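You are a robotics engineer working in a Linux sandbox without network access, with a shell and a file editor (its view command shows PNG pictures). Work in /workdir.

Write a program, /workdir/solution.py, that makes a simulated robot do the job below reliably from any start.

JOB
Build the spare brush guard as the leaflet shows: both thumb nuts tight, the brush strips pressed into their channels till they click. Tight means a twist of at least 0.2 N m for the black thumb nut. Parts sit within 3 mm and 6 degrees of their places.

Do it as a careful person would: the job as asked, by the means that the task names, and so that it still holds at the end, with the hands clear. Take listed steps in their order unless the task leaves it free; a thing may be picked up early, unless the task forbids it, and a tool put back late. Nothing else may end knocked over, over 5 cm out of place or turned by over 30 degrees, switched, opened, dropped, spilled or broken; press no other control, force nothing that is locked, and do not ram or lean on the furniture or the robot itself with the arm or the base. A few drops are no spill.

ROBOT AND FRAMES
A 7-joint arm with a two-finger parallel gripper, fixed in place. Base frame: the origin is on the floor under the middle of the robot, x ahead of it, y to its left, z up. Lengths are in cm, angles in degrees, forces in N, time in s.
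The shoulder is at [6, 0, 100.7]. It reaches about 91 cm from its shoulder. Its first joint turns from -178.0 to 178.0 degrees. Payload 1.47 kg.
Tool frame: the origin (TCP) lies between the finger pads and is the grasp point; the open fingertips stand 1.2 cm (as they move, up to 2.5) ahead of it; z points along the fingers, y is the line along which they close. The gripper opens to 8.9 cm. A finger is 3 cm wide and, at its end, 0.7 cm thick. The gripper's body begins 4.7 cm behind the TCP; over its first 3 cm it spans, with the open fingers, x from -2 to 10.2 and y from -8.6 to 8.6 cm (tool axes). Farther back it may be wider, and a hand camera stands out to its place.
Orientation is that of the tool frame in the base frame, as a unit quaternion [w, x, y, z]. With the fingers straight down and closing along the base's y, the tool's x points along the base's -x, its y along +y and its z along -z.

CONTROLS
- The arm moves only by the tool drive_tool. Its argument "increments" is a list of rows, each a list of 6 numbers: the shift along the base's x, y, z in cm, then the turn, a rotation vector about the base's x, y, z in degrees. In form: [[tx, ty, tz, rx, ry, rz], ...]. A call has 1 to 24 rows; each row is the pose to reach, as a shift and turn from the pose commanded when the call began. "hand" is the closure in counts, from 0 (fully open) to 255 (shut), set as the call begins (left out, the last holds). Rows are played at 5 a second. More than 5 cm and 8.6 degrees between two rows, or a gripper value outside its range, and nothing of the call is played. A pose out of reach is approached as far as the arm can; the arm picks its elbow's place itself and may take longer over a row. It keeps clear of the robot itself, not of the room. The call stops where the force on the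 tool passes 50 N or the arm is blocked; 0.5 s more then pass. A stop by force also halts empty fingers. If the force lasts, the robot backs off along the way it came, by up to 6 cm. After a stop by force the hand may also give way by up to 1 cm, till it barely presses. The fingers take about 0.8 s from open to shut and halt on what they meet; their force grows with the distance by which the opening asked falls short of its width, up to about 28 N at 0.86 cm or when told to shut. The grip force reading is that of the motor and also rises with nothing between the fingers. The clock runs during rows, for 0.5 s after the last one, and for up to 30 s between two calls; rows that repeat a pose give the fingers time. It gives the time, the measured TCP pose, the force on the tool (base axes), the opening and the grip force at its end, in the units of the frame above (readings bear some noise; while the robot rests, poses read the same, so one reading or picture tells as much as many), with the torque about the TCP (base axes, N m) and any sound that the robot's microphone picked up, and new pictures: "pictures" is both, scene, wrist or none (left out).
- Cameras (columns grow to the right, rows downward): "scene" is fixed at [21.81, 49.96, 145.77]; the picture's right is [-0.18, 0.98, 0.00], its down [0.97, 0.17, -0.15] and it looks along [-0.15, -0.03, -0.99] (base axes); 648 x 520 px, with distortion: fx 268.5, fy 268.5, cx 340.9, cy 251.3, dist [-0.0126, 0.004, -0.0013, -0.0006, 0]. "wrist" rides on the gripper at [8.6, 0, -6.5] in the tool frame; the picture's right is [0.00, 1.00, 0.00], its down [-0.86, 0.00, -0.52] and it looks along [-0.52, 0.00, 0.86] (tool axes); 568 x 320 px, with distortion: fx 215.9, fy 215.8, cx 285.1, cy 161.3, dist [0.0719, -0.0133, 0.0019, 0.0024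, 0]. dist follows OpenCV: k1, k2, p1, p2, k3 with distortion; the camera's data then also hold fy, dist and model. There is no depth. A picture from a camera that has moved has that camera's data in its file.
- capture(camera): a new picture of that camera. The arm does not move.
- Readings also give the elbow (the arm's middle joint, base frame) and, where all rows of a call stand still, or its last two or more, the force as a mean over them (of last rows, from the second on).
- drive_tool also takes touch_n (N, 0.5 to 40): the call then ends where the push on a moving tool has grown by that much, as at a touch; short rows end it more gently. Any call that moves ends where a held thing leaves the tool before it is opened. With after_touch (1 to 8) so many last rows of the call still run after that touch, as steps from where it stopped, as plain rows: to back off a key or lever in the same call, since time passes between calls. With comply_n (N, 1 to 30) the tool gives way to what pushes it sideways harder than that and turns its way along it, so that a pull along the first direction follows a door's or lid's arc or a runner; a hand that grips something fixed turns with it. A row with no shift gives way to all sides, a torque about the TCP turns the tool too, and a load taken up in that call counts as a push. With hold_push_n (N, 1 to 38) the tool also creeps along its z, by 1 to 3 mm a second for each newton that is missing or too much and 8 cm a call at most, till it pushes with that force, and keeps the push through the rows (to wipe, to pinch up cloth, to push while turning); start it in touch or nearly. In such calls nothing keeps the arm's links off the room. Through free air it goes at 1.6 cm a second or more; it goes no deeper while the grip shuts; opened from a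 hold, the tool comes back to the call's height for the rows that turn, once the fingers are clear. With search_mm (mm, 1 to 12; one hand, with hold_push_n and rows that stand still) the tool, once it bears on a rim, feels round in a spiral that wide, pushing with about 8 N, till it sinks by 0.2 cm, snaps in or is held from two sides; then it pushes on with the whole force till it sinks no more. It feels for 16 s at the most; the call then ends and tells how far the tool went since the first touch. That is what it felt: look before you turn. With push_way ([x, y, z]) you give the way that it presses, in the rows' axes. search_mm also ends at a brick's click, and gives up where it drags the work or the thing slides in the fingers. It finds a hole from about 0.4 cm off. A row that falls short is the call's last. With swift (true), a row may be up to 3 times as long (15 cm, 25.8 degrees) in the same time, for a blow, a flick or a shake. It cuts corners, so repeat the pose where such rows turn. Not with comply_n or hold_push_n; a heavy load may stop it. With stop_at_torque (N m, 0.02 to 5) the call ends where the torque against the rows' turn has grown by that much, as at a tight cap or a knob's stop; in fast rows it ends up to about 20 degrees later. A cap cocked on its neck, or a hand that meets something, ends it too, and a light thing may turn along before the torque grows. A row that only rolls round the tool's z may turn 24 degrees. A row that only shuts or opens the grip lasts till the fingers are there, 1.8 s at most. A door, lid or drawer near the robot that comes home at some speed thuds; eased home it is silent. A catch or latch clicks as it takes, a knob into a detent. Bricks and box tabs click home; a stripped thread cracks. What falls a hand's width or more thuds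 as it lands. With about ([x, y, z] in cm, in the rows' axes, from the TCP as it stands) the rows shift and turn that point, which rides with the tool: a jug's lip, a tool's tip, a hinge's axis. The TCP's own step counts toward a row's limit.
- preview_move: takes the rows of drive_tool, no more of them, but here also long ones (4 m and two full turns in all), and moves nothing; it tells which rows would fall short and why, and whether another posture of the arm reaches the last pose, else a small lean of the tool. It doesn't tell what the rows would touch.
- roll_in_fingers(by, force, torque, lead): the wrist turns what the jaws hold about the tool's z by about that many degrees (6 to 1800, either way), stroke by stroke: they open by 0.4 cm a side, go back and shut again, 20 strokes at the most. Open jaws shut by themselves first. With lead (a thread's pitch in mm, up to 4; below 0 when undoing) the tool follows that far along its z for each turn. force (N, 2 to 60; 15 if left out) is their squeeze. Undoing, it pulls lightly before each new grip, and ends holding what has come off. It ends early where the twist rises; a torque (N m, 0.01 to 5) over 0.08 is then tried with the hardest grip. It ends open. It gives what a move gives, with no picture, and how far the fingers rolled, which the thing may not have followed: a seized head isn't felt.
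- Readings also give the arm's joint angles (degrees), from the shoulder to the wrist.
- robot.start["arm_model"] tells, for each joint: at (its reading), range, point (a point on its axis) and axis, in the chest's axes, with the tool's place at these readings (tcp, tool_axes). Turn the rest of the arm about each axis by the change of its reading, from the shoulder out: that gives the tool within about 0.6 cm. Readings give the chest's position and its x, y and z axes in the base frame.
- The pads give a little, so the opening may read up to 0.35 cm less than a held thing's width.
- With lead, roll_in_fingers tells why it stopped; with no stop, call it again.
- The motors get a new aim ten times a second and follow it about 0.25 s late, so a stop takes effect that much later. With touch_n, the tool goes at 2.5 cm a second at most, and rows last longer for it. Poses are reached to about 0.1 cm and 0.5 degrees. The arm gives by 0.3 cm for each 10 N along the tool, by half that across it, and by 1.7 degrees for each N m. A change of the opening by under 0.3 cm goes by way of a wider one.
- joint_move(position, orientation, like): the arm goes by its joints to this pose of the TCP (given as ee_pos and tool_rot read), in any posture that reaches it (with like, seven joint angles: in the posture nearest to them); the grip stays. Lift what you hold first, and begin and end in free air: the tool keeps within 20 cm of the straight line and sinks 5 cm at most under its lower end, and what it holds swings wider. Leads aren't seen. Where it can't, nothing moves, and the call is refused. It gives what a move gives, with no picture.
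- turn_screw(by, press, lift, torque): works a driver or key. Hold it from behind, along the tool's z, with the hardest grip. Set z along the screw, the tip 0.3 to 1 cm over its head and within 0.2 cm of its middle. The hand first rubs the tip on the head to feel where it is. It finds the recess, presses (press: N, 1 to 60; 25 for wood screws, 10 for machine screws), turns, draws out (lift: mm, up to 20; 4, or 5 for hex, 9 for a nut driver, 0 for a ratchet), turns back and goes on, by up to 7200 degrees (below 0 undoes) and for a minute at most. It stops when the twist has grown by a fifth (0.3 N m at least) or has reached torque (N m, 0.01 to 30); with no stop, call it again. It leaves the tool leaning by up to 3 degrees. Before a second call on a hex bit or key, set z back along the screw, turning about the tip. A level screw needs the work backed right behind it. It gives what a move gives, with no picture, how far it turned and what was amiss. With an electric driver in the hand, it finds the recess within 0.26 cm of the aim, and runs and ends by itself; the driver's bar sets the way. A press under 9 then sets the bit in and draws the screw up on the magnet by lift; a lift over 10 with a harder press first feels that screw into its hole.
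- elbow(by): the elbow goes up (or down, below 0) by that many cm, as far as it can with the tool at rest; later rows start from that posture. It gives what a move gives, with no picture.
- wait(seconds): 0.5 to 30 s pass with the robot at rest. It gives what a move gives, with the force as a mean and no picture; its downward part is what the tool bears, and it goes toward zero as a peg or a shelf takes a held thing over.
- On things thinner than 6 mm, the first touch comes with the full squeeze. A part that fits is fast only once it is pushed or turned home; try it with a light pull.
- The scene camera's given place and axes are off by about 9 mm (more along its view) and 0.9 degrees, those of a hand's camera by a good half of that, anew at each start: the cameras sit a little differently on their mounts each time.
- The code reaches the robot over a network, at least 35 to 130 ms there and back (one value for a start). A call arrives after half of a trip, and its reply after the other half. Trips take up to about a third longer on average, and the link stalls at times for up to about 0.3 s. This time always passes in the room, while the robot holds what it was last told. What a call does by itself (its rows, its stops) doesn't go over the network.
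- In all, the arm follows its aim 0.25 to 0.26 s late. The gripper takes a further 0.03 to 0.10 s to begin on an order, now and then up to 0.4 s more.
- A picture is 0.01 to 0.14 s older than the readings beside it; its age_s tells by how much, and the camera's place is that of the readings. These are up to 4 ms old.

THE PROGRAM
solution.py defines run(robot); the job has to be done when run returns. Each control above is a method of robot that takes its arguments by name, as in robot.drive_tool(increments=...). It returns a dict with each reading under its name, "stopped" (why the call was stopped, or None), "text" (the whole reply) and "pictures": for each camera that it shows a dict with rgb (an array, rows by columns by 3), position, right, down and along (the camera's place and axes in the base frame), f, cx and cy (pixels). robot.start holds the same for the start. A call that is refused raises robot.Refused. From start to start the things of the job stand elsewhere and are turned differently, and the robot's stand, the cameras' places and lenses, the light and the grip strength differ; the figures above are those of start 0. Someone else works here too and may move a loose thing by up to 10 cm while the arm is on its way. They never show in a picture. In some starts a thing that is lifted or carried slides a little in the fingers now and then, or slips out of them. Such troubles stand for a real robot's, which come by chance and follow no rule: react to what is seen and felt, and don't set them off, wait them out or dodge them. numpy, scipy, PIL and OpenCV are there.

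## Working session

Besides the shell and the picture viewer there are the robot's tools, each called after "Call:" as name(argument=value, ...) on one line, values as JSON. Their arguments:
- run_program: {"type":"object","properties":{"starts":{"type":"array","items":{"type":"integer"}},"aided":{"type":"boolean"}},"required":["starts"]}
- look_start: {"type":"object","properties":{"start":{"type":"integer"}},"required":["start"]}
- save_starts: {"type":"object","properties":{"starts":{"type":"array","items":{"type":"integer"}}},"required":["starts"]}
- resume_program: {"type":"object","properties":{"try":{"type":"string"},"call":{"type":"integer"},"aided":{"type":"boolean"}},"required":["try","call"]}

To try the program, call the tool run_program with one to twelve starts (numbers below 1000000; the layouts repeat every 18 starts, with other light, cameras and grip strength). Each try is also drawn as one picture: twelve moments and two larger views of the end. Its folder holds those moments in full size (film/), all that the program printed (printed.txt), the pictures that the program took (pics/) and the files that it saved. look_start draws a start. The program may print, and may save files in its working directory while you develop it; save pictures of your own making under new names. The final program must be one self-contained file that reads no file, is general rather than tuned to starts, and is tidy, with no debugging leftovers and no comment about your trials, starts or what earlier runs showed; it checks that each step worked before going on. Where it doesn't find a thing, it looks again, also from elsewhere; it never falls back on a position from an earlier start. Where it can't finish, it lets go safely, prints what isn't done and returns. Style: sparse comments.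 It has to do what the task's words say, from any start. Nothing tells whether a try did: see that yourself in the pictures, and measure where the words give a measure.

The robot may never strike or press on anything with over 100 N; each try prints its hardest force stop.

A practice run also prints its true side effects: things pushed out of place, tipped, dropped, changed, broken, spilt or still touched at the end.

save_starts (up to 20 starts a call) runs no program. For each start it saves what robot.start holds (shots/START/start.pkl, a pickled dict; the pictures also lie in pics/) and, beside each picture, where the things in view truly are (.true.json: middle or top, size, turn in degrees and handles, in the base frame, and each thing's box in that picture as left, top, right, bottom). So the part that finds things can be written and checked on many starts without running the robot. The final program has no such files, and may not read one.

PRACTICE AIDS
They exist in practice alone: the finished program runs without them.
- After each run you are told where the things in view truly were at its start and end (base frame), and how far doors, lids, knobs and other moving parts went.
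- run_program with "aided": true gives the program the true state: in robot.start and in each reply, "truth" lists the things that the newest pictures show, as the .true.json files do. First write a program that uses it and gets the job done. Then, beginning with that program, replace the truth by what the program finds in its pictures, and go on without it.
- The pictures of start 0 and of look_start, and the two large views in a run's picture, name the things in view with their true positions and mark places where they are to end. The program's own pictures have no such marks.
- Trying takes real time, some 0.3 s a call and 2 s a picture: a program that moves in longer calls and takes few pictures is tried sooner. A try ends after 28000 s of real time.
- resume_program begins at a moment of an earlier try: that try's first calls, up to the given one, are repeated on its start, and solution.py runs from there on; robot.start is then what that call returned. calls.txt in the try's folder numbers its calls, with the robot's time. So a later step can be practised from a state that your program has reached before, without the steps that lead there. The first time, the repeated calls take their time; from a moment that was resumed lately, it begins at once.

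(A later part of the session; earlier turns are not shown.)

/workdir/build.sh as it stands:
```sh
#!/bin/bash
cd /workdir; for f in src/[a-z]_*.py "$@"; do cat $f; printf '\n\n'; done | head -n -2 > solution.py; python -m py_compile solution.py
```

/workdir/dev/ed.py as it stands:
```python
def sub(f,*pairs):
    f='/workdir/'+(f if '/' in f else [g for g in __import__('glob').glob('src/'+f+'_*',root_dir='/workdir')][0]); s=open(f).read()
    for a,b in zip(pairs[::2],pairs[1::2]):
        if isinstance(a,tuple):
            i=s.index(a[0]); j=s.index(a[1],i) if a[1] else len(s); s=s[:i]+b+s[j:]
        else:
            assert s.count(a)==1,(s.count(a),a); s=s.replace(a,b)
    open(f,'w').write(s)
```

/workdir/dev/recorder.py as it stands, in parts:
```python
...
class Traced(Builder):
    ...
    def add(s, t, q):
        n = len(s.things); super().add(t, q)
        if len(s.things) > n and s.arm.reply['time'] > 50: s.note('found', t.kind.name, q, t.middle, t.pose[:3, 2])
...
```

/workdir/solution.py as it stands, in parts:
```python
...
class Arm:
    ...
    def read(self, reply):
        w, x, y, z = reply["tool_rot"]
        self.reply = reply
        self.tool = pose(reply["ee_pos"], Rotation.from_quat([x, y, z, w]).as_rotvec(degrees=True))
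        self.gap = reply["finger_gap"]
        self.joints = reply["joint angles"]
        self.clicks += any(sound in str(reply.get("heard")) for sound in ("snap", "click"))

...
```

```bash
cd /workdir && cat src/f_arm.py src/g_bench.py src/h_scout.py
```

```text
# ---------------------------------------------------------------- moving

class Arm:
    """The robot's controls, in terms of poses."""

    def __init__(self, robot):
        self.robot = robot
        self.clicks = 0
        self.read(robot.start)
        self.aim = self.tool

    def read(self, reply):
        w, x, y, z = reply["tool_rot"]
        self.reply = reply
        self.tool = pose(reply["ee_pos"], Rotation.from_quat([x, y, z, w]).as_rotvec(degrees=True))
        self.gap = reply["finger_gap"]
        self.joints = reply["joint angles"]
        self.clicks += any(sound in str(reply.get("heard")) for sound in ("snap", "click"))

    def drive(self, poses, gap=None, picture=False, **options):
        """Plays the poses as rows and tells why they were stopped, or None."""
        poses = np.reshape(poses, (-1, 4, 4))
        if gap is not None:
            options["hand"] = int(np.clip(round(255 * (1 - gap / 8.89)), 0, 255))
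        for first in range(0, len(poses), 24):
            part = poses[first:first + 24]
            rows = np.c_[at(part) - at(self.aim), turn_of(part @ inv(self.aim))]
            if picture and first + 24 >= len(poses):
                options["pictures"] = "wrist"
            try:
                self.read(self.robot.drive_tool(increments=np.round(rows, 4).tolist(), **options))
            except self.robot.Refused as refusal:
                raise Trouble(f"a move was refused: {refusal}") from refusal
            stopped = self.reply["stopped"] or ("out of reach" if "out of reach" in self.reply["text"] else None)
            yielded = "hold_push_n" in options or "comply_n" in options
            self.aim = self.tool if stopped or yielded else part[-1]
            if stopped:
                return stopped
        return None

    def line(self, goal, step, start=None, turn=8.0):
        """Evenly spaced poses up to the goal."""
        start = self.aim if start is None else start
        shift, rotation = at(goal) - at(start), turn_of(goal @ inv(start))
        n = max(1, int(np.ceil(max(norm(shift) / step, norm(rotation) / turn) - 1e-6)))
        share = np.arange(1, n + 1)[:, None] / n
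        return nudged(start, share * shift, share * rotation)

    def rise(self, height, step=1.0, **options):
        return self.drive(self.line(raised(self.aim, height), step), **options)

    def roll(self, angle, step, **options):
        angles = np.linspace(0, angle, int(abs(angle) / step) + 2)[1:]
        return self.drive(self.aim @ spin(angles), **options)

    def descend(self, goal, gap=None):
        """Comes down to the goal from straight above it; tells what stopped it, or None."""
        above = raised(goal, 2.0)
        return self.drive(np.vstack([self.line(above, 0.5), self.line(goal, 0.3, above)]), gap, touch_n=4)

    def feel_in(self, push):
        """Feels for the hole under the held part and pushes it in; the closing touch takes the load off."""
        if not self.drive([self.aim] * 3, hold_push_n=push, search_mm=4, push_way=[0, 0, -1]):
            self.rise(-0.5, 0.1, touch_n=2)

    def follow(self, path, step, **options):
        """Follows a path given in coordinates, gently at both ends."""
        moves = np.diff(path, axis=0)
        effort = np.maximum(norm(moves[:, :3], axis=1) / step, (norm(moves[:, 3:5], axis=1) + abs(moves[:, 5])) / 8.4)
        clock = np.r_[0, np.cumsum(effort + 1e-9)]
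        pace = np.r_[0.5, np.ones(max(0, int(np.ceil(clock[-1] - 1.3)))), 0.55, 0.2, 0.05]
        times = np.cumsum(pace) / pace.sum() * clock[-1] if clock[-1] > 0.05 else clock[-1:]
        return self.drive(from_coords(np.stack([np.interp(times, clock, c) for c in path.T], 1)), **options)

    def forward(self, joints):
        """The tool's pose for rows of joint angles."""
        model, chest = self.robot.start["arm_model"], self.robot.start["chest position"]
        T = pose(chest)
        for point, axis, angle in zip(model["point"], model["axis"], (joints - np.array(model["at"])).T):
            T = T @ pose(point, np.outer(angle, axis)) @ pose(np.negative(point))
        end = pose(model["tcp"])
        end[:3, :3] = np.transpose(model["tool_axes"])
        return T @ end

    def joints_for(self, goal):
        """Joint angles that reach the goal with the elbow up."""
        out = heading(at(goal) - SHOULDER)
        rest = np.array([out, 15, 0, 115, 0, 50, out - to_coords(goal)[5]])
        freedom = np.array([1, 1, 0.1, 1, 0.5, 1, 1])
        joints = rest.copy()
        for _ in range(30):
            T = self.forward(joints + np.vstack([np.zeros(7), np.diag(freedom)]))
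            jacobian = np.c_[at(T[1:]) - at(T[0]), turn_of(T[1:] @ inv(T[0]))].T
            error = np.r_[at(goal) - at(T[0]), turn_of(goal @ inv(T[0]))]
            pull = 0.3 * (rest - joints) / freedom
            step = pull + np.linalg.pinv(jacobian) @ (error - jacobian @ pull)
            joints += freedom * step / max(1, abs(step).max() / 20)
        return joints

    def swing(self, goal, joints):
        x, y, z, w = Rotation.from_matrix(goal[:3, :3]).as_quat().tolist()
        try:
            self.read(self.robot.joint_move(position=at(goal).tolist(), orientation=[w, x, y, z], like=joints.tolist()))
        except self.robot.Refused:
            return
        self.aim = self.tool if self.reply["stopped"] else goal
# ---------------------------------------------------------------- the bench: what lies where, and ways through it

Plan = collections.namedtuple("Plan", "cost part tool grip width stop")
DETOURS = np.vstack([(0, 0), circle(6, sides=8), circle(13, sides=8)])


def sag(kind):
    """How far a part can slip down and still be held: a strip is caught by its bristles."""
    return 5.0 if kind in STRIPS else 0.0


def skewed(part):
    """Poses into which the closing fingers can tip or turn a part, each with its cost."""
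    if part.kind in STRIPS and upright(part.pose):
        return [(3.5, part.pose @ pose(turn=(angle, 0, 0))) for angle in (-7, 7)]
    if part.kind.round and not upright(part.pose):
        return [(25, pose(part.middle, angle * UP) @ pose(-part.middle) @ part.pose) for angle in (-12, 12)]
    return []


class Bench:
    def __init__(self, robot):
        self.arm = Arm(robot)
        self.mount, self.casts = np.eye(4), []
        self.things = []
        self.held, self.in_hand, self.width = None, None, 0.0
        self.area = None
        self.balked = []

    def all(self, kind):
        return [t for t in self.things if t.kind is kind]

    def relief(self, margin, without=None):
        return Relief([t for t in self.things if t is not without and t is not self.held], margin)

    def reliefs(self, without):
        return [self.relief(margin, without) for margin in (0.15, 0.45, 0.9, 1.6)]

    def snapshot(self):
        return View(self.arm.reply["pictures"]["wrist"], self.arm.gap, self.mount, self.casts)

    def route(self, goal, points, margin):
        a, b = to_coords(self.arm.aim), to_coords(goal)
        twist = a[5] - heading(a[:3] - SHOULDER)
        if abs(twist) > 120 and twist * self.arm.joints[6] > 0:
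            a[5] -= 360 * np.sign(twist)
        if norm(b[:2] - a[:2]) < 0.3 and norm(b[3:] - a[3:]) < 2:
            return np.array([a, b])
        options, direct = [], 1.1 * norm((b - a)[:3] * [1, 1, 1.5]) + 12
        reliefs = {penalty: self.relief(share * margin) for penalty, share in ((0, 1), (12, 0.5), (30, 0.15))}
        nooks = self.relief(3), Relief(self.all(LEAFLET), 7)
        for (penalty, relief), bulge in itertools.product(reliefs.items(), DETOURS):
            if any(cost < direct + penalty for cost, _ in options):
                break
            length = norm(b[:2] - a[:2]) + 2 * norm(bulge)
            t = np.linspace(0, 1, 3 + int(max(length / 1.2, norm(b[3:] - a[3:]) / 5)))[:, None]
            path = a + t * (b - a)
            path[:, :2] += 4 * t * (1 - t) * bulge
            tools = from_coords(path)
            lift = margin + np.maximum(relief.overlap(apply(tools, points)), relief.overlap(posture(tools)[1]))
            need = path[:, 2] + lift
            need[[0, -1]] = np.maximum(need[[0, -1]], (a[2], b[2]))
            if not self.held:
                need = np.maximum(path[:, 2], np.minimum(np.maximum.accumulate(need), np.maximum.accumulate(need[::-1])[::-1]))
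            apart = np.maximum(abs(np.subtract.outer(range(len(t)), range(len(t)))) - 2, 0)
            path[:, 2] = (need - apart).max(1)
            path = np.vstack([a, path, b])
            steps = norm(np.diff(path[:, :3], axis=0) * [1, 1, 1.5], axis=1)
            cost = steps.sum() + np.minimum(posture(from_coords(path))[0], 300).mean() * 3
            if self.held:
                # A load is kept low, and away from the table's edge and from nooks where a fall would lose it.
                load = apply(from_coords(path[1:]) @ self.in_hand, self.held.kind.middle)[:, 0]
                cost += steps @ (np.maximum(load[:, 2] - TABLE - 3, 0) / 3 + np.maximum(beyond(self.area, load) + 3, 0)
                                 + np.minimum(nooks[0].height(load) - TABLE, 6) / 4 + 4 * (nooks[1].height(load) > TABLE))
            options.append((cost + penalty, path))
        return min(options, key=lambda option: option[0])[1]

    def outline(self, gap=None):
        """Points on the hand, while it goes to this opening, and on what it holds."""
        gap = gap or self.arm.gap
        points = hand_points(max(self.arm.gap, gap), min(self.arm.gap, gap))
        if not self.held:
            return points
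        drops = np.outer(np.arange(0, sag(self.held.kind) + 1, 2.5), self.arm.aim[2, :3])
        return np.vstack([points, *apply(pose(-drops) @ self.in_hand, self.held.kind.skin)])

    def swing_over(self, goal, points):
        """Goes by the joints to a place over the goal, which also puts the elbow back up."""
        arm, relief = self.arm, self.relief(2.5)
        share = np.linspace(0, 1, 25)[:, None]
        ends = [arm.aim, goal]
        lifts = np.array([max(0.0, relief.overlap(apply(T, points)) + 2.6) for T in ends])
        for _ in range(4):
            start, end = raised(np.array(ends), lifts)
            if not np.isfinite(posture(end[None])[0][0]):
                return
            if lifts[0] > 0.3:
                if arm.drive(arm.line(start, 3.0)):
                    return
                ends[0], lifts[0] = start, 0
            joints = arm.joints_for(end)
            overlap = relief.overlap(apply(arm.forward(arm.joints + share * (joints - arm.joints)), points)) + 2.0
            if overlap.max() <= 0:
                return arm.swing(end, joints)
            worst = share[overlap.argmax(), 0]
            lifts += min(overlap.max() + 1, 6) * np.minimum([2 - 2 * worst, 2 * worst], 1)

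    def travel(self, goal, gap=None, picture=True):
        arm, points = self.arm, self.outline(gap)
        far = norm(at(goal)[:2] - at(arm.aim)[:2]) > 5 or norm(turn_of(goal @ inv(arm.aim))) > 25
        if far and not self.held:
            self.swing_over(goal, points)
        lift = self.relief(0.5).overlap(apply(arm.aim, points)) + 0.5
        if gap and abs(gap - arm.gap) > 0.2 and lift > 0:
            arm.rise(min(lift, 12), 2.0)
        for _ in range(2):
            path = self.route(goal, points, 1.1 if self.held else 2.0)
            stopped = arm.follow(path, 2.0 if self.held else 4.0, gap=gap, picture=picture)
            if not stopped:
                return self.snapshot() if picture else None
            if stopped != "out of reach":
                break
            self.swing_over(goal, points)
        raise Trouble(f"the arm was stopped on its way: {stopped}")

    def look(self, target, distance, twist=None, tilt=10.0):
        """Looks at the target from above; twist is where the camera should stand, 0 being the far side."""
        target = np.asarray(target, float)
        out = heading(target - SHOULDER)
        if twist is None:
            twist = to_coords(self.arm.aim)[5] - out
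        twists, tilts, further = grid(np.arange(-150, 151, 10), tilt + span(30, 10), (0, 4, 9)).T
        tools = spin(out + twists) @ DOWN @ pose(turn=np.outer(20 - tilts, (0, 1, 0)))
        sight = np.array([-np.sin(np.radians(20)), 0, np.cos(np.radians(20))])
        ahead = at(CAMERA) + np.outer(distance + further, sight)
        tools = pose(target - rotate(tools, ahead[:, None])[:, 0]) @ tools
        strain, limbs = posture(tools)
        cost = strain / 2 + abs(twists - twist) / 25 + abs(tilts - tilt) / 10 + further / 3
        gap = None if self.held else 8.9
        points, relief = self.outline(gap), self.relief(2.5)
        for i in np.argsort(cost)[:np.isfinite(cost).sum()]:
            hand = np.vstack([apply(tools[i], points), limbs[i]])
            if relief.overlap(hand) < -2.6 and hand[:, 2].min() > TABLE + 9:
                return self.travel(tools[i], gap)
        raise Trouble("there is no room to look")

    def free_spots(self, part):
        """Level, roomy places to put a part down, the best first."""
        low, high, radius = self.area.min(0), self.area.max(0), part.kind.radius
        places = grid(np.arange(low[0], high[0]), np.arange(low[1], high[1]))
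        ground = self.relief(0, part).height(places[:, None] + circle(radius + 0.5)).min(1)
        rises = [self.relief(radius + margin, part).height(places) - ground for margin in (1, 3, 7, 12)]
        cost = (np.minimum(rises, 8).T @ (50, 2, 0.5, 0.3) + abs(norm(places - SHOULDER[:2], axis=1) - 52) / 5
                + norm(places - part.middle[:2], axis=1) / 7 + np.maximum(beyond(self.area, places) + 5, 0) ** 2 / 3)
        order = np.argsort(cost)[:150]
        return thinned(np.c_[places, ground][order], 5)[:3]

    def plan(self, part, goal, thorough=True):
        """How to take a part to its goal; where no one grip serves, by way of a stop to grip it anew."""
        kind, reliefs = part.kind, self.reliefs(part)
        chosen = kind.grip_costs < (np.inf if thorough else 4)
        grips, widths = kind.grips[chosen], kind.widths[chosen]

        def ease(T):
            cost, tools, lift = holds(kind, T, reliefs, grips, widths)
            take = np.where(lift > 0, np.inf, cost) + kind.grip_costs[chosen]
            put = np.where(lift > (0.65 if kind.round else 0.15), np.inf, cost + 8 * lift)
            return take, put.min(0), tools

        skews = [(0, part.pose)] + (skewed(part) if thorough else [])
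        takes, _, tools = zip(*(ease(T) for _, T in skews))
        take, tools = np.vstack([t + cost for t, (cost, _) in zip(takes, skews)]), np.vstack(tools)
        for tool in self.balked:
            take += 20 * ((abs(tools - tool) * [4, 4, 4, 1]).max((2, 3)) < 1)
        stops, onward = [None], ease(goal)[1][None]
        for spot in self.free_spots(part) if thorough else ():
            if (take + onward.min(0)).min() < (25 if len(stops) == 1 else 90):
                break
            out = heading(spot - SHOULDER)
            rests = [pose(spot) @ spin(out + yaw) @ rest for rest in kind.rests[:3]
                     for yaw in ((0,) if kind.round and upright(rest) else range(0, 360, 60))]
            takes, puts = np.array([(t.min(0), p + 15) for t, p, _ in map(ease, rests)]).swapaxes(0, 1)
            via = onward
            for _ in range(3):
                via = np.vstack([onward, puts + (takes + via.min(0)).min(1, keepdims=True)])
            stops, onward = stops + rests, via
        cost = take + onward.min(0)
        best = np.unravel_index(cost.argmin(), cost.shape)
        return Plan(cost[best], part, tools[best], grips[best[1]], widths[best[1]], stops[onward[:, best[1]].argmin()])
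# ---------------------------------------------------------------- keeping track of the things

class Scout(Bench):
    def missing(self, kind):
        return kind.number - len(self.all(kind))

    def add(self, thing, score):
        loose = thing.kind.loose
        if score < (0.52 if loose else 0.45) or loose and any(t.kind.loose and thing.clashes(t) for t in self.things):
            return
        self.things.append(thing)
        if thing.kind is LEAFLET:
            self.things.append(Thing(WALL, thing.pose))
        points = apply(thing.pose, thing.kind.hull)
        self.area = hull_of(points if self.area is None else np.vstack([self.area, points[:, :2]]))

    def add_best(self, found, views):
        for thing, score, weight in sorted(found, key=lambda f: -f[2]):
            plausible = thing.kind in STRIPS or weight > (18 if thing.kind.round and score < 0.7 else 0)
            if plausible and self.missing(thing.kind):
                self.add(turned_right(thing, views, self.things) if thing.kind is BOARD else thing, score)

    def discover(self, views, kinds=KINDS):
        """Adds what the pictures show of the missing things."""
        for kind in kinds:
            for strip in [strip for board in self.all(BOARD) for strip in in_pockets(board)]:
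                if strip.kind is kind and self.missing(kind):
                    self.add(strip, 0.1 + likeness(strip, views, self.things, freedom(), [1.5]))
            if kind.colour and self.missing(kind):
                ground = self.relief(0).ground()
                places = [p for p in patches(kind, views, self.things) if ground.height(p) < TABLE + 5
                          and norm(p - SHOULDER[:2]) < 95 and (self.area is None or beyond(self.area, p) < 35)]
                found = [recognise([kind], p, ground.height(p), views, self.things) for p in places[:5]]
                self.add_best(found, views)
        small = [kind for kind in kinds if kind.round and self.missing(kind)]
        if small:
            ground = self.relief(0).ground()
            places = lumps(views, self.things, hull_of((self.area[:, None] + circle(13)).reshape(-1, 2)))
            places = [p for p in places if all(norm(t.middle[:2] - p) > 1.6 for t in self.things if t.kind.round)]
            found = [recognise([SLEEVE, NUT], p, ground.height(p), views, self.things) for p in places[:14]]
            self.add_best(found, views)

    def overview(self, headings):
        if abs(heading(at(self.arm.tool) - SHOULDER) - headings[-1]) < np.ptp(headings) / 2:
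            headings = headings[::-1]
        return [self.travel(pose(SHOULDER) @ spin(h) @ pose((45, 0, 11)) @ DOWN @ pose(turn=(0, 37, 0)), 8.9)
                for h in headings]

    def survey(self):
        """Finds the things, and the camera's true mount from pictures of the foot plate."""
        for headings in ((20, 45, 70), (5, 30, 55, 80), (-10, 15, 40, 65, 90)):
            self.things, self.area, self.mount[:] = [], None, np.eye(4)
            views = self.overview(headings)
            for view in np.roll(views, -(len(views) // 2)):
                self.discover([view], [LEAFLET, PLATE])
            if self.missing(LEAFLET) or self.missing(PLATE):
                continue
            plate = self.all(PLATE)[0]
            close = [self.look(at(plate.pose) + UP, 21, *way) for way in ((40, -20), (115, 20), (-20, 5), (-115, 20))]
            views += close
            fit([plate], views, [freedom(2, 0.05, 0, 5)], self.things, (12, 9, 6, 4, 3, 2, 1.5, 1.5), calibrate=True)
            if min(likeness(plate, [view], self.things, freedom(), [1.5]) for view in close) > 0.6:
                break
        else:
            raise Trouble("the foot plate and the leaflet were not found")
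        leaflet = self.all(LEAFLET)[0]
        likeness(leaflet, views, self.things, freedom(1, yaw=3), WIDE)
        self.all(WALL)[0].pose = leaflet.pose
        self.discover(views, [BOARD, CARRIER, PAN])
        for board in self.all(BOARD):
            views += [self.look(apply(board.pose, place)[0], 26, *way)
                      for place, *way in (((-5, -7, 0), -20, -10), ((10, 0, 0), -70, 10), ((0, 13, 0), -40, 0))]
            likeness(board, views, self.things, freedom(0.5, yaw=2))
        self.discover(views)

    def still_there(self, thing, views):
        """Brings the thing's pose up to date if the pictures show it about where it was."""
        before = thing.pose
        if thing.kind in STRIPS and any(norm(at(strip.pose) - at(before)) < 0.5
                                        for board in self.all(BOARD) for strip in in_pockets(board)):
            return colour_share(thing, views, self.things) > 0.5
        leeway = freedom(0.5, yaw=0 if thing.kind.round and upright(before) else 4)
        tries = []
        for reaches, doubt in ((NARROW, 0), (WIDE, 0.03)):
            tries.append((likeness(thing, views, self.things, leeway, reaches) - doubt, thing.pose))
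            thing.pose = before
        score, best = max(tries, key=lambda t: t[0])
        if score > 0.48:
            thing.pose = best
        return score > 0.48

    def locate_guard(self, views):
        """Brings the foot plate and all that is built on it up to date; tells whether it was seen."""
        guard = self.all(PLATE) + [t for t in self.things if t.seat]
        top = next((t for t in guard if t.kind is CARRIER), guard[0])
        before = top.pose
        if not self.still_there(top, views):
            others = [t for t in self.things if t not in guard]
            found = [recognise([top.kind], p, before[2, 3], views, others) for p in patches(top.kind, views)[:3]]
            found = [(weight, thing.pose) for thing, score, weight in found if score > 0.5 and weight > 15]
            if not found:
                return False
            top.pose = max(found, key=lambda f: f[0])[1]
        for thing in guard:
            if thing is not top:
                thing.pose = top.pose @ inv(before) @ thing.pose
        return True

    def find_guard(self, views):
        """As locate_guard, but looks from higher up where these pictures do not show it."""
        place = at(self.all(PLATE)[0].pose)
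        if not (self.locate_guard(views) or self.locate_guard([self.look(place, 32, twist) for twist in (None, 0)])):
            raise Trouble("the foot plate is not where it was")

    def rescan(self, place):
        """Looks at a place from three sides, forgets what has gone from there and adds what is new."""
        views = [self.look((*place[:2], TABLE + 1), 28, *way) for way in ((-70, 10), (0, -15), (70, 10))]
        self.locate_guard(views)
        for thing in [t for t in self.things if (t.kind.loose or t.kind is BOARD) and not t.seat]:
            near = best_views(views, thing.middle, [t for t in self.things if t is not thing], 3)
            reach = 15 if thing.kind.round or len(near) < 2 else 26
            if near and norm(thing.middle[:2] - place[:2]) < reach and not self.still_there(thing, near):
                self.things.remove(thing)
        self.discover(views)

    def search(self, kind):
        """Looks over the whole table, nearest places first, till one more of the kind is found."""
        low, high = self.area.min(0), self.area.max(0)
        places = grid(np.arange(low[0], high[0], 2), np.arange(low[1], high[1], 2))
        places = places[beyond(self.area, places) < -3]
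        lacking = self.missing(kind)
        for place in thinned(places[np.argsort(norm(places - at(self.arm.tool)[:2], axis=1))], 17):
            self.rescan(place)
            if self.missing(kind) < lacking:
                return
        raise Trouble(f"a {kind.name} was not found")
```

```bash
cd /workdir && cat src/i_builder.py src/j_job.py
```

```text
# ---------------------------------------------------------------- handling parts

class Handler(Scout):
    def goal(self, seat):
        return raised(self.all(PLATE)[0].pose @ seat.pose, seat.loose)

    def choose(self, parts, seat):
        for thorough in (False, True):
            plan = min((self.plan(part, self.goal(seat), thorough) for part in parts), key=lambda p: p.cost)
            if plan.cost < 9:
                break
        return plan

    def way_out(self, part):
        """A shift toward open space for a part on the bare table, and the tool's pose with its fingertips on the part."""
        relief, kind = self.relief(0.2, part), part.kind
        top = np.r_[part.middle[:2], part.heights[1] + fingertip(0)]
        tools = pose(top) @ spin(heading(top - SHOULDER) + np.array(sorted(span(120, 15), key=abs))) @ DOWN
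        body, hand = apply(part.pose, kind.skin), hand_points(0)
        shifts = np.vstack([np.c_[circle(far, sides=16), np.zeros(16)] for far in (2.5, 5, 7.5)])
        around = np.vstack([circle(kind.radius + far, *top[:2]) for far in (0, 2, 4, 7)])
        crowding = np.minimum(relief.height(around + shifts[:, None, :2]) - TABLE, 8).mean(1)
        for shift in shifts[np.argsort(crowding + np.maximum(beyond(self.area, top + shifts) + kind.radius, 0))]:
            steps = np.linspace(0, 1, 12)[:, None, None] * shift
            climb = relief.overlap(body + steps).clip(0)
            if relief.height(top + steps).max() > TABLE or climb.max() > climb[0] + 0.3:
                continue
            for tool, strain, limbs in zip(tools, *posture(tools)):
                if strain < 9 and relief.overlap(np.vstack([apply(tool, hand), limbs]) + steps).max() < -0.5:
                    return shift, tool
        raise Trouble(f"the {kind.name} lies where the fingers cannot get at it")

    def drag_clear(self, part):
        arm = self.arm
        shift, tool = self.way_out(part)
        self.travel(raised(tool, 3), 0.01, picture=False)
        self.things.remove(part)
        if arm.rise(part.middle[2] - part.heights[1] - 3, 0.3, touch_n=2.5):
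            arm.drive(arm.line(nudged(arm.aim, shift), 0.4), hold_push_n=3)
        arm.rise(3)

    def holding(self):
        return -0.4 < self.arm.gap - self.width < 0.35

    def check_grip(self):
        if not self.holding():
            raise Trouble(f"the {self.held.kind.name} is not in the fingers")

    def pick(self, plan, seat):
        arm, part = self.arm, plan.part
        for _ in range(3):
            if np.isinf(plan.cost):
                self.drag_clear(part)
                raise Trouble(f"there is no room to grip the {part.kind.name}")
            before, opening = part.pose, min(plan.width + 2.5, 8.9)
            rise = np.clip(self.relief(0.3).overlap(apply(plan.tool, hand_points(opening, 0))) + 1.5, 4, 12)
            above = raised(plan.tool, rise)
            if not self.still_there(part, [self.travel(above, opening)]):
                self.rescan(part.middle)
                if part not in self.things:
                    raise Trouble(f"the {part.kind.name} is not where it was")
            if abs(apply(part.pose, part.kind.hull) - apply(before, part.kind.hull)).max() < 0.3:
                break
            plan = self.choose([part], seat)
        else:
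            raise Trouble(f"the {part.kind.name} does not lie still")
        if norm(at(arm.aim) - at(above)) > 0.1:
            self.travel(above, opening, picture=False)
        tool = part.pose @ inv(before) @ plan.tool
        if arm.descend(tool, plan.width + 1.0):
            self.balked.append(tool)
            arm.rise(2.0)
            raise Trouble(f"the fingers met something beside the {part.kind.name}")
        arm.drive(arm.aim, 0)
        self.held, self.width = part, plan.width
        self.in_hand = pose(at(inv(arm.tool) @ tool) * [1, 0, 1]) @ inv(plan.grip)
        self.check_grip()
        arm.rise(1.2, 0.6)
        self.check_grip()
        return plan

    def see_in_hand(self, view):
        """Measures how the held part has slid or swung between the pads; a strip, seen end on, does not show that."""
        self.check_grip()
        part, (x, y, z) = self.held, view.tool[:3, :3].T
        part.pose = view.tool @ self.in_hand
        lever = at(part.pose) - at(view.tool) - z * (fingertip(self.width) - 0.5)
        loose = 0.0 if part.kind.round else 1.0
        shifts = [np.r_[way, 0, 0, 0] for way in (0.03 * x, 0.05 * y, 0.3 * UP)]
        turns = [np.r_[np.cross(np.radians(way), lever), way] for way in (2 * loose * x, 2 * y, loose * z)]
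        leeway = np.transpose(shifts + turns)
        plain = upright(part.pose) and part.kind not in STRIPS
        if plain and likeness(part, [view], self.things, leeway, WIDE[1:]) > 0.5:
            self.in_hand = inv(view.tool) @ part.pose
        part.pose = view.tool @ self.in_hand

    def tool_for(self, *targets):
        """The easiest target for the held part, the tool's pose there, and how far above it the fingers have to stop."""
        reliefs = self.reliefs(self.held)
        ways = [holds(self.held.kind, T, reliefs, inv(self.in_hand)[None], [self.width]) for T in targets]
        cost, tools, lift = (np.concatenate(a)[:, 0] for a in zip(*ways))
        cost = cost + np.where(lift > 0.9, np.inf, 8 * lift) + norm(turn_of(tools @ inv(self.arm.aim)), axis=1) / 60
        best = cost.argmin()
        if not np.isfinite(cost[best]):
            raise Trouble(f"there is no room to put the {self.held.kind.name} down")
        return tools[best] @ self.in_hand, tools[best], lift[best]

    def let_go(self, T, seat=None):
        part, self.held = self.held, None
        part.pose, part.seat = T, seat
        self.arm.drive(self.arm.aim, max(self.width, self.arm.gap) + 1.0)
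        self.arm.rise(np.ptp(part.heights) + 1.2)

    def put_down(self, *targets):
        slack = 1.2 + sag(self.held.kind)
        target, tool, lift = self.tool_for(*targets)
        self.see_in_hand(self.travel(raised(tool, lift + slack)))
        target, tool, lift = self.tool_for(target)
        self.travel(raised(tool, lift + slack), picture=False)
        self.arm.rise(-slack - 0.1, 0.2, touch_n=2.5)
        self.let_go(target)

    def set_aside(self):
        """Puts the held part on a free spot, the right way up if the grip allows."""
        part = self.held
        part.pose = self.arm.tool @ self.in_hand
        spots = [pose(spot) @ spin(yaw) for spot in self.free_spots(part) for yaw in range(0, 360, 45)]
        for rest in part.kind.rests:
            try:
                target = self.tool_for(*(spots @ rest))[0]
            except Trouble:
                continue
            return self.put_down(target)
        raise Trouble(f"there is no room to put the {part.kind.name} down")

    def line_up(self, seat):
        """Brings the held part over its seat; gives the tool's pose for the seat and the lift that the fingers need."""
        target, tool, _ = self.tool_for(self.goal(seat))
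        way_round = inv(self.goal(seat)) @ target
        for _ in range(4):
            view = self.travel(raised(tool, seat.entry - seat.loose + 1.3 + sag(seat.kind)))
            self.see_in_hand(view)
            self.find_guard([view])
            before, tool = tool, self.goal(seat) @ way_round @ inv(self.in_hand)
            if (norm(at(tool) - at(before)) < 0.6 and norm(turn_of(tool @ inv(before))) < 4
                    and norm(at(self.arm.tool) - at(view.tool)) < 1):
                points = hand_points(self.width + 1.0, self.width)
                return tool, np.clip(self.relief(0.15).overlap(apply(tool, points)) + 0.1, 0, 1)
            target, tool, _ = self.tool_for(self.goal(seat))
            way_round = inv(self.goal(seat)) @ target
        raise Trouble(f"the {seat.kind.name} could not be lined up")

    def press(self, height):
        """Goes down to this height as far as light pushes take the tool; tells by how much it falls short."""
        arm, before = self.arm, np.inf
        while 0.15 < (short := at(arm.tool)[2] - height) < before - 0.12:
            before = short
            arm.rise(-short - 0.15, 0.15, touch_n=3.5)
            self.check_grip()
        return short

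    def insert(self, seat):
        """Tells whether the held part went home: a strip by its click, the others by their depth."""
        arm = self.arm
        tool, lift = self.line_up(seat)
        above, bottom, clicks = arm.aim, at(tool)[2] + lift, arm.clicks
        arm.drive(arm.line(raised(tool, max(seat.entry - seat.loose, lift) + 0.4), 0.3), touch_n=3)
        short = self.press(bottom)
        if seat.kind in STRIPS:
            for push in (25, 36):
                if arm.clicks > clicks or not arm.feel_in(push):
                    break
            home = arm.clicks > clicks
        else:
            if short > 0.25:
                arm.feel_in(8)
                short = self.press(bottom)
            home = short < 0.3
        if not home:
            self.check_grip()
            arm.rise(at(above)[2] - at(arm.tool)[2], 0.4, touch_n=15)
        return home

    def room_to_turn(self, nut):
        """The tool's pose on the nut where the longest free stroke begins, and the angle of that stroke."""
        centre = at(self.goal(nut.seat)) + UP * (1.05 - nut.seat.loose + fingertip(KNURL))
        tools = pose(centre) @ spin(heading(centre - SHOULDER) + span(155, 5)) @ DOWN
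        strain, limbs = posture(tools)
        points = hand_points(KNURL + 0.9, KNURL)
        clear = np.isfinite(strain) & (self.relief(0.1, nut).overlap(apply(tools, points)) < 0)
        for high in (limbs, apply(tools, points[points[:, 2] < 0])):
            clear &= self.relief(0.6, nut).overlap(high) < 0
        free = np.flatnonzero(clear)
        stroke = max(np.split(free, np.flatnonzero(np.diff(free) > 1) + 1), key=len)
        if len(stroke) < 6:
            raise Trouble("there is no room to turn the thumb nut")
        return tools[stroke[-1]], 5.0 * np.ptp(stroke)

    def stroke(self, nut, sweep):
        """Grips the nut, turns it, lets go and turns back; tells whether the twist stopped it at the thread's end."""
        arm, start = self.arm, self.arm.aim
        arm.drive(start, 0)
        if abs(arm.gap - KNURL) > 0.35:
            arm.drive(start, KNURL + 0.9)
            raise Trouble("the thumb nut is not between the fingers")
        # The twist that ends a stroke has a margin, which is given up if the pads slip before it is reached.
        twist = TIGHT + (0.06 if nut.turned < THREAD + 450 else 0.02)
        stopped = arm.roll(sweep, 23 if nut.turned + sweep < THREAD - 200 else 12, stop_at_torque=twist)
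        turned = (heading((inv(start) @ arm.aim)[:3, 0]) + 30) % 360 - 30
        nut.turned += turned
        centred = nudged(start, np.multiply(arm.reply["ft_force"], (0.008, 0.008, 0)))
        arm.drive(centred @ spin(turned), KNURL + 0.9)
        if arm.roll(-turned, 23) or (stopped and "torque" not in stopped):
            raise Trouble("the hand met something while it turned the thumb nut")
        return bool(stopped) and nut.turned > THREAD - 450

    def tighten(self, nut):
        """Turns the nut down; tells whether it has twice stood the full twist."""
        stops = 0
        for _ in range(4):
            start, sweep = self.room_to_turn(nut)
            before = at(self.goal(nut.seat))
            self.find_guard([self.travel(raised(start, 3.5), KNURL + 0.9)])
            start = nudged(start, at(self.goal(nut.seat)) - before)
            if norm(at(raised(start, 3.5)) - at(self.arm.tool)) > 0.8:
                continue
            try:
                if self.arm.descend(start):
                    raise Trouble("the fingers met something beside the thumb nut")
                for _ in range(int(np.ceil(1350 / sweep))):
                    stops += self.stroke(nut, sweep)
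                    if stops == 2:
                        return True
            finally:
                self.arm.rise(3.5)
        return False
# ---------------------------------------------------------------- the job

class Builder(Handler):
    def __init__(self, robot):
        super().__init__(robot)
        self.done, self.doubts = [], []

    def sits(self, part):
        """Measures from two sides, and in doubt from two more, whether the part sits in its place."""
        views = []
        for ways in (((-50, 25), (50, 25)), ((110, 30), (0, -10))):
            views += [self.look(at(self.goal(part.seat)) + UP, 20, *way) for way in ways]
            self.find_guard(views)
            part.pose = wanted = self.all(PLATE)[0].pose @ part.seat.pose
            score = likeness(part, views, self.things, freedom(0.2, 0.3, 2, 0 if part.kind.round else 2), (5, 3, 2, 1.5))
            off = part.middle - apply(wanted, part.kind.middle)[0]
            turned = norm(turn_of(part.pose @ inv(wanted)))
            part.pose = wanted
            if score > 0.45 and max(norm(off[:2]), abs(off[2])) < 0.3 and turned < 6:
                return True
        return False

    def finish(self, part):
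        seat, fast = part.seat, part.kind in STRIPS
        if part.kind is NUT:
            fast = self.tighten(part)
        if not self.sits(part):
            if not fast:
                part.seat, part.turned = None, 0.0
                raise Trouble(f"the {part.kind.name} does not sit in its place")
            self.doubts.append(f"a {part.kind.name} is fast, but was not seen to sit in its place")
        elif part.kind is NUT and not fast:
            self.doubts.append("a thumb nut is turned down, but the pads slipped before it was felt to be tight")
        self.done.append(seat)

    def fill(self, seat):
        """Takes the next step toward filling the seat."""
        part = next((t for t in self.things if t.seat is seat), self.held)
        loose = [t for t in self.all(seat.kind) if not t.seat]
        if self.held:
            if any(self.insert(seat) for _ in range(1 if part.kind in STRIPS else 2)):
                return self.let_go(self.goal(seat), seat)
            self.set_aside()
            if part.kind in STRIPS:
                self.things.remove(part)
            raise Trouble(f"the {part.kind.name} did not go home")
        if part:
            self.finish(part)
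        elif loose:
            plan = self.pick(self.choose(loose, seat), seat)
            if plan.stop is not None:
                self.put_down(plan.stop)
        else:
            self.search(seat.kind)

    def recover(self, regrip):
        part = self.held
        if part and not self.holding():
            self.let_go(self.arm.tool @ self.in_hand)
            self.things.remove(part)
        elif part and regrip:
            self.set_aside()
        self.rescan(at(self.arm.tool))

    def build(self):
        self.survey()
        for seat in SEATS:
            failures, upset = 0, False
            while seat not in self.done:
                try:
                    if upset:
                        self.recover(regrip=failures % 2 == 0)
                    upset = False
                    self.fill(seat)
                except Trouble:
                    failures, upset = failures + 1, not upset or bool(self.held)
                    if failures > PATIENCE:
                        raise

    def leave(self):
        """Puts down what is held and takes the hand clear of everything."""
        try:
            if self.held and self.holding():
                self.set_aside()
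        except Trouble:
            self.arm.rise(TABLE - at(self.arm.tool)[2], 0.4, touch_n=3)
        if self.held:
            self.let_go(self.arm.tool @ self.in_hand)
        self.arm.rise(max(1.0, TABLE + 24 - at(self.arm.tool)[2]), 2.0)


def run(robot):
    builder = Builder(robot)
    try:
        builder.build()
    except Trouble as trouble:
        left = [seat.kind.name for seat in SEATS if seat not in builder.done]
        print(f"Stopped, because {trouble}. Not done: {', '.join(left)}.")
    builder.leave()
    for doubt in builder.doubts:
        print(f"Not sure: {doubt}.")
    if len(builder.done) == len(SEATS) and not builder.doubts:
        print("The brush guard is built.")
```

```bash
cd /workdir && ./build.sh && wc solution.py && awk 'length>124 {print FILENAME": "FNR": "length}' src/*.py; python -m pyflakes solution.py 2>&1 | head; python - <<'E'
import ast,re,collections
s=open('solution.py').read()
t=ast.parse(s)
names=set()
for n in ast.walk(t):
    if isinstance(n,(ast.FunctionDef,ast.ClassDef)): names.add(n.name)
    if isinstance(n,ast.Name) and isinstance(n.ctx,ast.Store): names.add(n.id)
    if isinstance(n,ast.Attribute) and isinstance(n.ctx,ast.Store): names.add(n.attr)
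for n in sorted(names):
    if len(re.findall(r'\b'+n+r'\b',s))<2: print('unused',n)
print(collections.Counter(min(len(l)//5*5,125) for l in s.splitlines() if len(l)>114))
E
cat dev/recorder.py; ls; ls runs 2>/dev/null | tail -5
```

```text
 1572  9696 77530 solution.py
src/g_bench.py: 64: 127
python3.13: No module named pyflakes
unused run
Counter({115: 29, 120: 11, 125: 1})
import pickle as _pk, time as _time
np.set_printoptions(precision=2, suppress=True, linewidth=170)
_ALL = KINDS + (WALL,)
class Recorder:
    def __init__(s, robot):
        s.r = robot; s.start = robot.start; s.Refused = robot.Refused; s.log = []
        s.keep('start', {}, robot.start)
    def keep(s, name, kw, o):
        o = dict(o); o['note'] = None
        o['pictures'] = {k: v for k, v in o['pictures'].items() if k == 'wrist'}
        s.log.append((name, kw, o))
    def __getattr__(s, name):
        def call(**kw):
            o = getattr(s.r, name)(**kw); s.keep(name, kw, o); return o
        return call
def _fmt(a):
    return f'{a:.2f}' if isinstance(a, (float, np.floating)) else str(a)
class Traced(Builder):
    states = []
    def note(s, *a):
        line = f"{len(s.arm.robot.log) - 1} t{s.arm.reply['time']:.0f} " + ' '.join(map(_fmt, a))
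        open('notes.txt', 'a').write(line + '\n')
        if a[0] == 'TROUBLE' and '~' not in line: print(line.replace('TROUBLE the ', '').replace('arm was stopped on its way: stopped in', '')[:70])
    def state(s, tag):
        s.states.append(dict(tag=tag, call=len(s.arm.robot.log) - 1, mount=s.mount.copy(), casts=s.casts[:12], area=s.area, aim=s.arm.aim, in_hand=s.in_hand, width=s.width,
            held=s.things.index(s.held) if s.held else None, done=[SEATS.index(d) for d in s.done],
            things=[(_ALL.index(t.kind), t.pose, SEATS.index(t.seat) if t.seat else None) for t in s.things]))
    def restore(s, st):
        s.mount[:] = st['mount']; s.area = st['area']; s.arm.aim = st['aim']; s.in_hand = st['in_hand']; s.width = st.get('width', 0); s.done = [SEATS[i] for i in st['done']]; s.things = []
        for k, T, seat in st['things']:
            s.things.append(Thing(_ALL[k], T)); s.things[-1].seat = None if seat is None else SEATS[seat]
        s.casts[:] = st.get('casts', s.casts)
        s.held = None if st['held'] is None else s.things[st['held']]
    def snapshot(s):
        s.state('view'); return super().snapshot()
    def fill(s, seat):
        s.state('fill'); s.note('fill', SEATS.index(seat))
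        try: return super().fill(seat)
        except Trouble as e: s.note('TROUBLE', e); raise
    def recover(s, regrip):
        try: return super().recover(regrip)
        except Trouble as e: s.note('TROUBLE', '(recover)', e); raise
    def sits(s, part):
        global likeness
        orig = likeness
        def spy(t, *a):
            m, T = t.middle, t.pose; q = orig(t, *a)
            if t is part and a[2][2, 2]: s.note('inspect', t.kind.name, q, t.middle - m, norm(turn_of(t.pose @ inv(T))))
            return q
        likeness = spy
        try: return super().sits(part)
        finally: likeness = orig
    def add(s, t, q):
        n = len(s.things); super().add(t, q)
        if len(s.things) > n and s.arm.reply['time'] > 50: s.note('found', t.kind.name, q, t.middle, t.pose[:3, 2])
    def choose(s, parts, seat):
        p = super().choose(parts, seat)
        s.note('plan', p.part.kind.name, p.cost, to_coords(p.tool), 'stop', None if p.stop is None else (at(p.stop), p.stop[:3, 2])); return p
    def see_in_hand(s, view):
        a = s.in_hand; super().see_in_hand(view); m = s.held.kind.middle
        s.note(' in hand', (apply(s.in_hand, m) - apply(a, m))[0], turn_of(s.in_hand @ inv(a)), fit([s.held], [view], [freedom()], s.things, [1.5]))
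    def still_there(s, t, views):
        a = t.middle; r = super().still_there(t, views)
        q, n = fit([t], views, [freedom()], s.things, [1.5]); s.note(' there', t.kind.name, r, (t.middle - a)[:2], q[0], int(n[0])); return r
RESUME = None
_run = run
def run(robot):
    global Builder
    r = Recorder(robot); t0 = _time.time()
    if RESUME: r.start = {**RESUME['start'], **r.start}
    b = Traced(r); Builder = lambda robot: b
    if RESUME: b.restore(RESUME); b.survey = lambda: None
    try: _run(r)
    finally:
        _pk.dump(r.log, open('log.pkl', 'wb')); _pk.dump(b.states, open('states.pkl', 'wb'))
        print('real', round(_time.time() - t0), 'cpu', round(_time.process_time()))
__pycache__
bak
build.sh
data
dev
ov.py
pics
runs
shots
solution.py
src
start0
027_start68
028_start68
029_start48
030_start48
031_start48
```

```bash
cd /workdir/dev && python - <<'E'
from ed import sub
sub('g', """                need = np.maximum(path[:, 2], np.minimum(np.maximum.accumulate(need), np.maximum.accumulate(need[::-1])[::-1]))
""", """                arch = np.minimum(np.maximum.accumulate(need), np.maximum.accumulate(need[::-1])[::-1])
                need = np.maximum(path[:, 2], arch)
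""")
E
cd .. && ./build.sh dev/recorder.py && cat dev/faults.py dev/faults2.py dev/nuts.py
```

```text
_Traced = Traced
CHANCE = {PAN: .5, SLEEVE: .3, CARRIER: .5, NUT: .4, LONG_STRIP: 0., SHORT_STRIP: 0.}
class Traced(_Traced):
    def __init__(s, robot):
        super().__init__(robot)
        s.rng = np.random.default_rng(int(robot.start['pictures']['wrist']['rgb'].sum())); s.armed = False; s.tested = set()
        a = s.arm; follow = a.follow; drive = a.drive
        def faulty(path, step, **o):
            if not (s.held and s.armed): return follow(path, step, **o)
            s.armed = False; got = []
            a.drive = lambda poses, **k: got.append(poses)
            follow(path, step, **o); a.drive = drive; P = got[0]
            k = s.rng.integers(1, max(2, len(P) - 2))
            drive(P[:k]); drive(P[k:k + 2], s.width + 4); s.note('DROP', s.held.kind.name, at(a.tool))
            print('drop', s.held.kind.name.split()[-1], len(a.robot.log), end=' ')
            a.rise(max(.3, TABLE + (17 if s.held.kind in STRIPS else 10) - at(a.aim)[2]), 2); drive(a.aim, 0)
            return "~"
        a.follow = faulty
    def pick(s, plan, seat):
        p = super().pick(plan, seat)
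        if seat not in s.tested: s.tested.add(seat); s.armed = s.rng.random() < CHANCE[seat.kind]
        return p
    def tighten(s, nut):
        return True if SKIP_NUTS else super().tighten(nut)
    def sits(s, part):
        return True if SKIP_NUTS and part.kind is NUT else super().sits(part)
SKIP_NUTS = True; _SEATS = SEATS
if SKIP_NUTS: SEATS = SEATS[:8]
CHANCE = {PAN: 0, SLEEVE: 0, CARRIER: 0, NUT: 0, LONG_STRIP: .5, SHORT_STRIP: .4}
SEATS = _SEATS[1:6] + _SEATS[8:]
_Traced2 = Traced
class Traced(_Traced2):
    def pick(s, plan, seat):
        if seat.kind not in STRIPS or seat in s.tested or s.rng.random() < .5: return super().pick(plan, seat)
        s.tested.add(seat); a = s.arm; descend = a.descend; r = s.rng
        d = np.array([r.choice([.3, 1.5]) * r.uniform(-1, 1), 0, -r.uniform(.3, 3.2)]); t = r.uniform(-10, 10)
        a.descend = lambda goal, gap=None: descend(goal @ pose(d, (0, t, 0)), gap)
        try: p = super().pick(plan, seat)
        finally: a.descend = descend
        s.in_hand = inv(p.grip); print('slid', d[::2].round(1), round(t), len(a.robot.log), end=' ')
        return p
    def sits(s, part):
        return True if part.kind not in STRIPS else super().sits(part)
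CHANCE[LONG_STRIP] = CHANCE[SHORT_STRIP] = .8
import pickle,sys,glob,numpy as np
for d in sorted(glob.glob(f'/workdir/runs/*{sys.argv[1]}_start*')):
    L=pickle.load(open(d+'/log.pkl','rb')); out=[]; n=0
    for i,(nm,kw,o) in enumerate(L):
        if 'stop_at_torque' in kw:
            n+=1
            if o['stopped']: out.append(f"#{n}:{kw['stop_at_torque']:.2f}/{o['moment'][2]:.2f}"); g=o['gripper_force']
        elif o.get('heard'): out.append(f"[{i} {o['heard']}]")
    print(d.split('_')[-1],' '.join(out),'grip',g if out else '')
```

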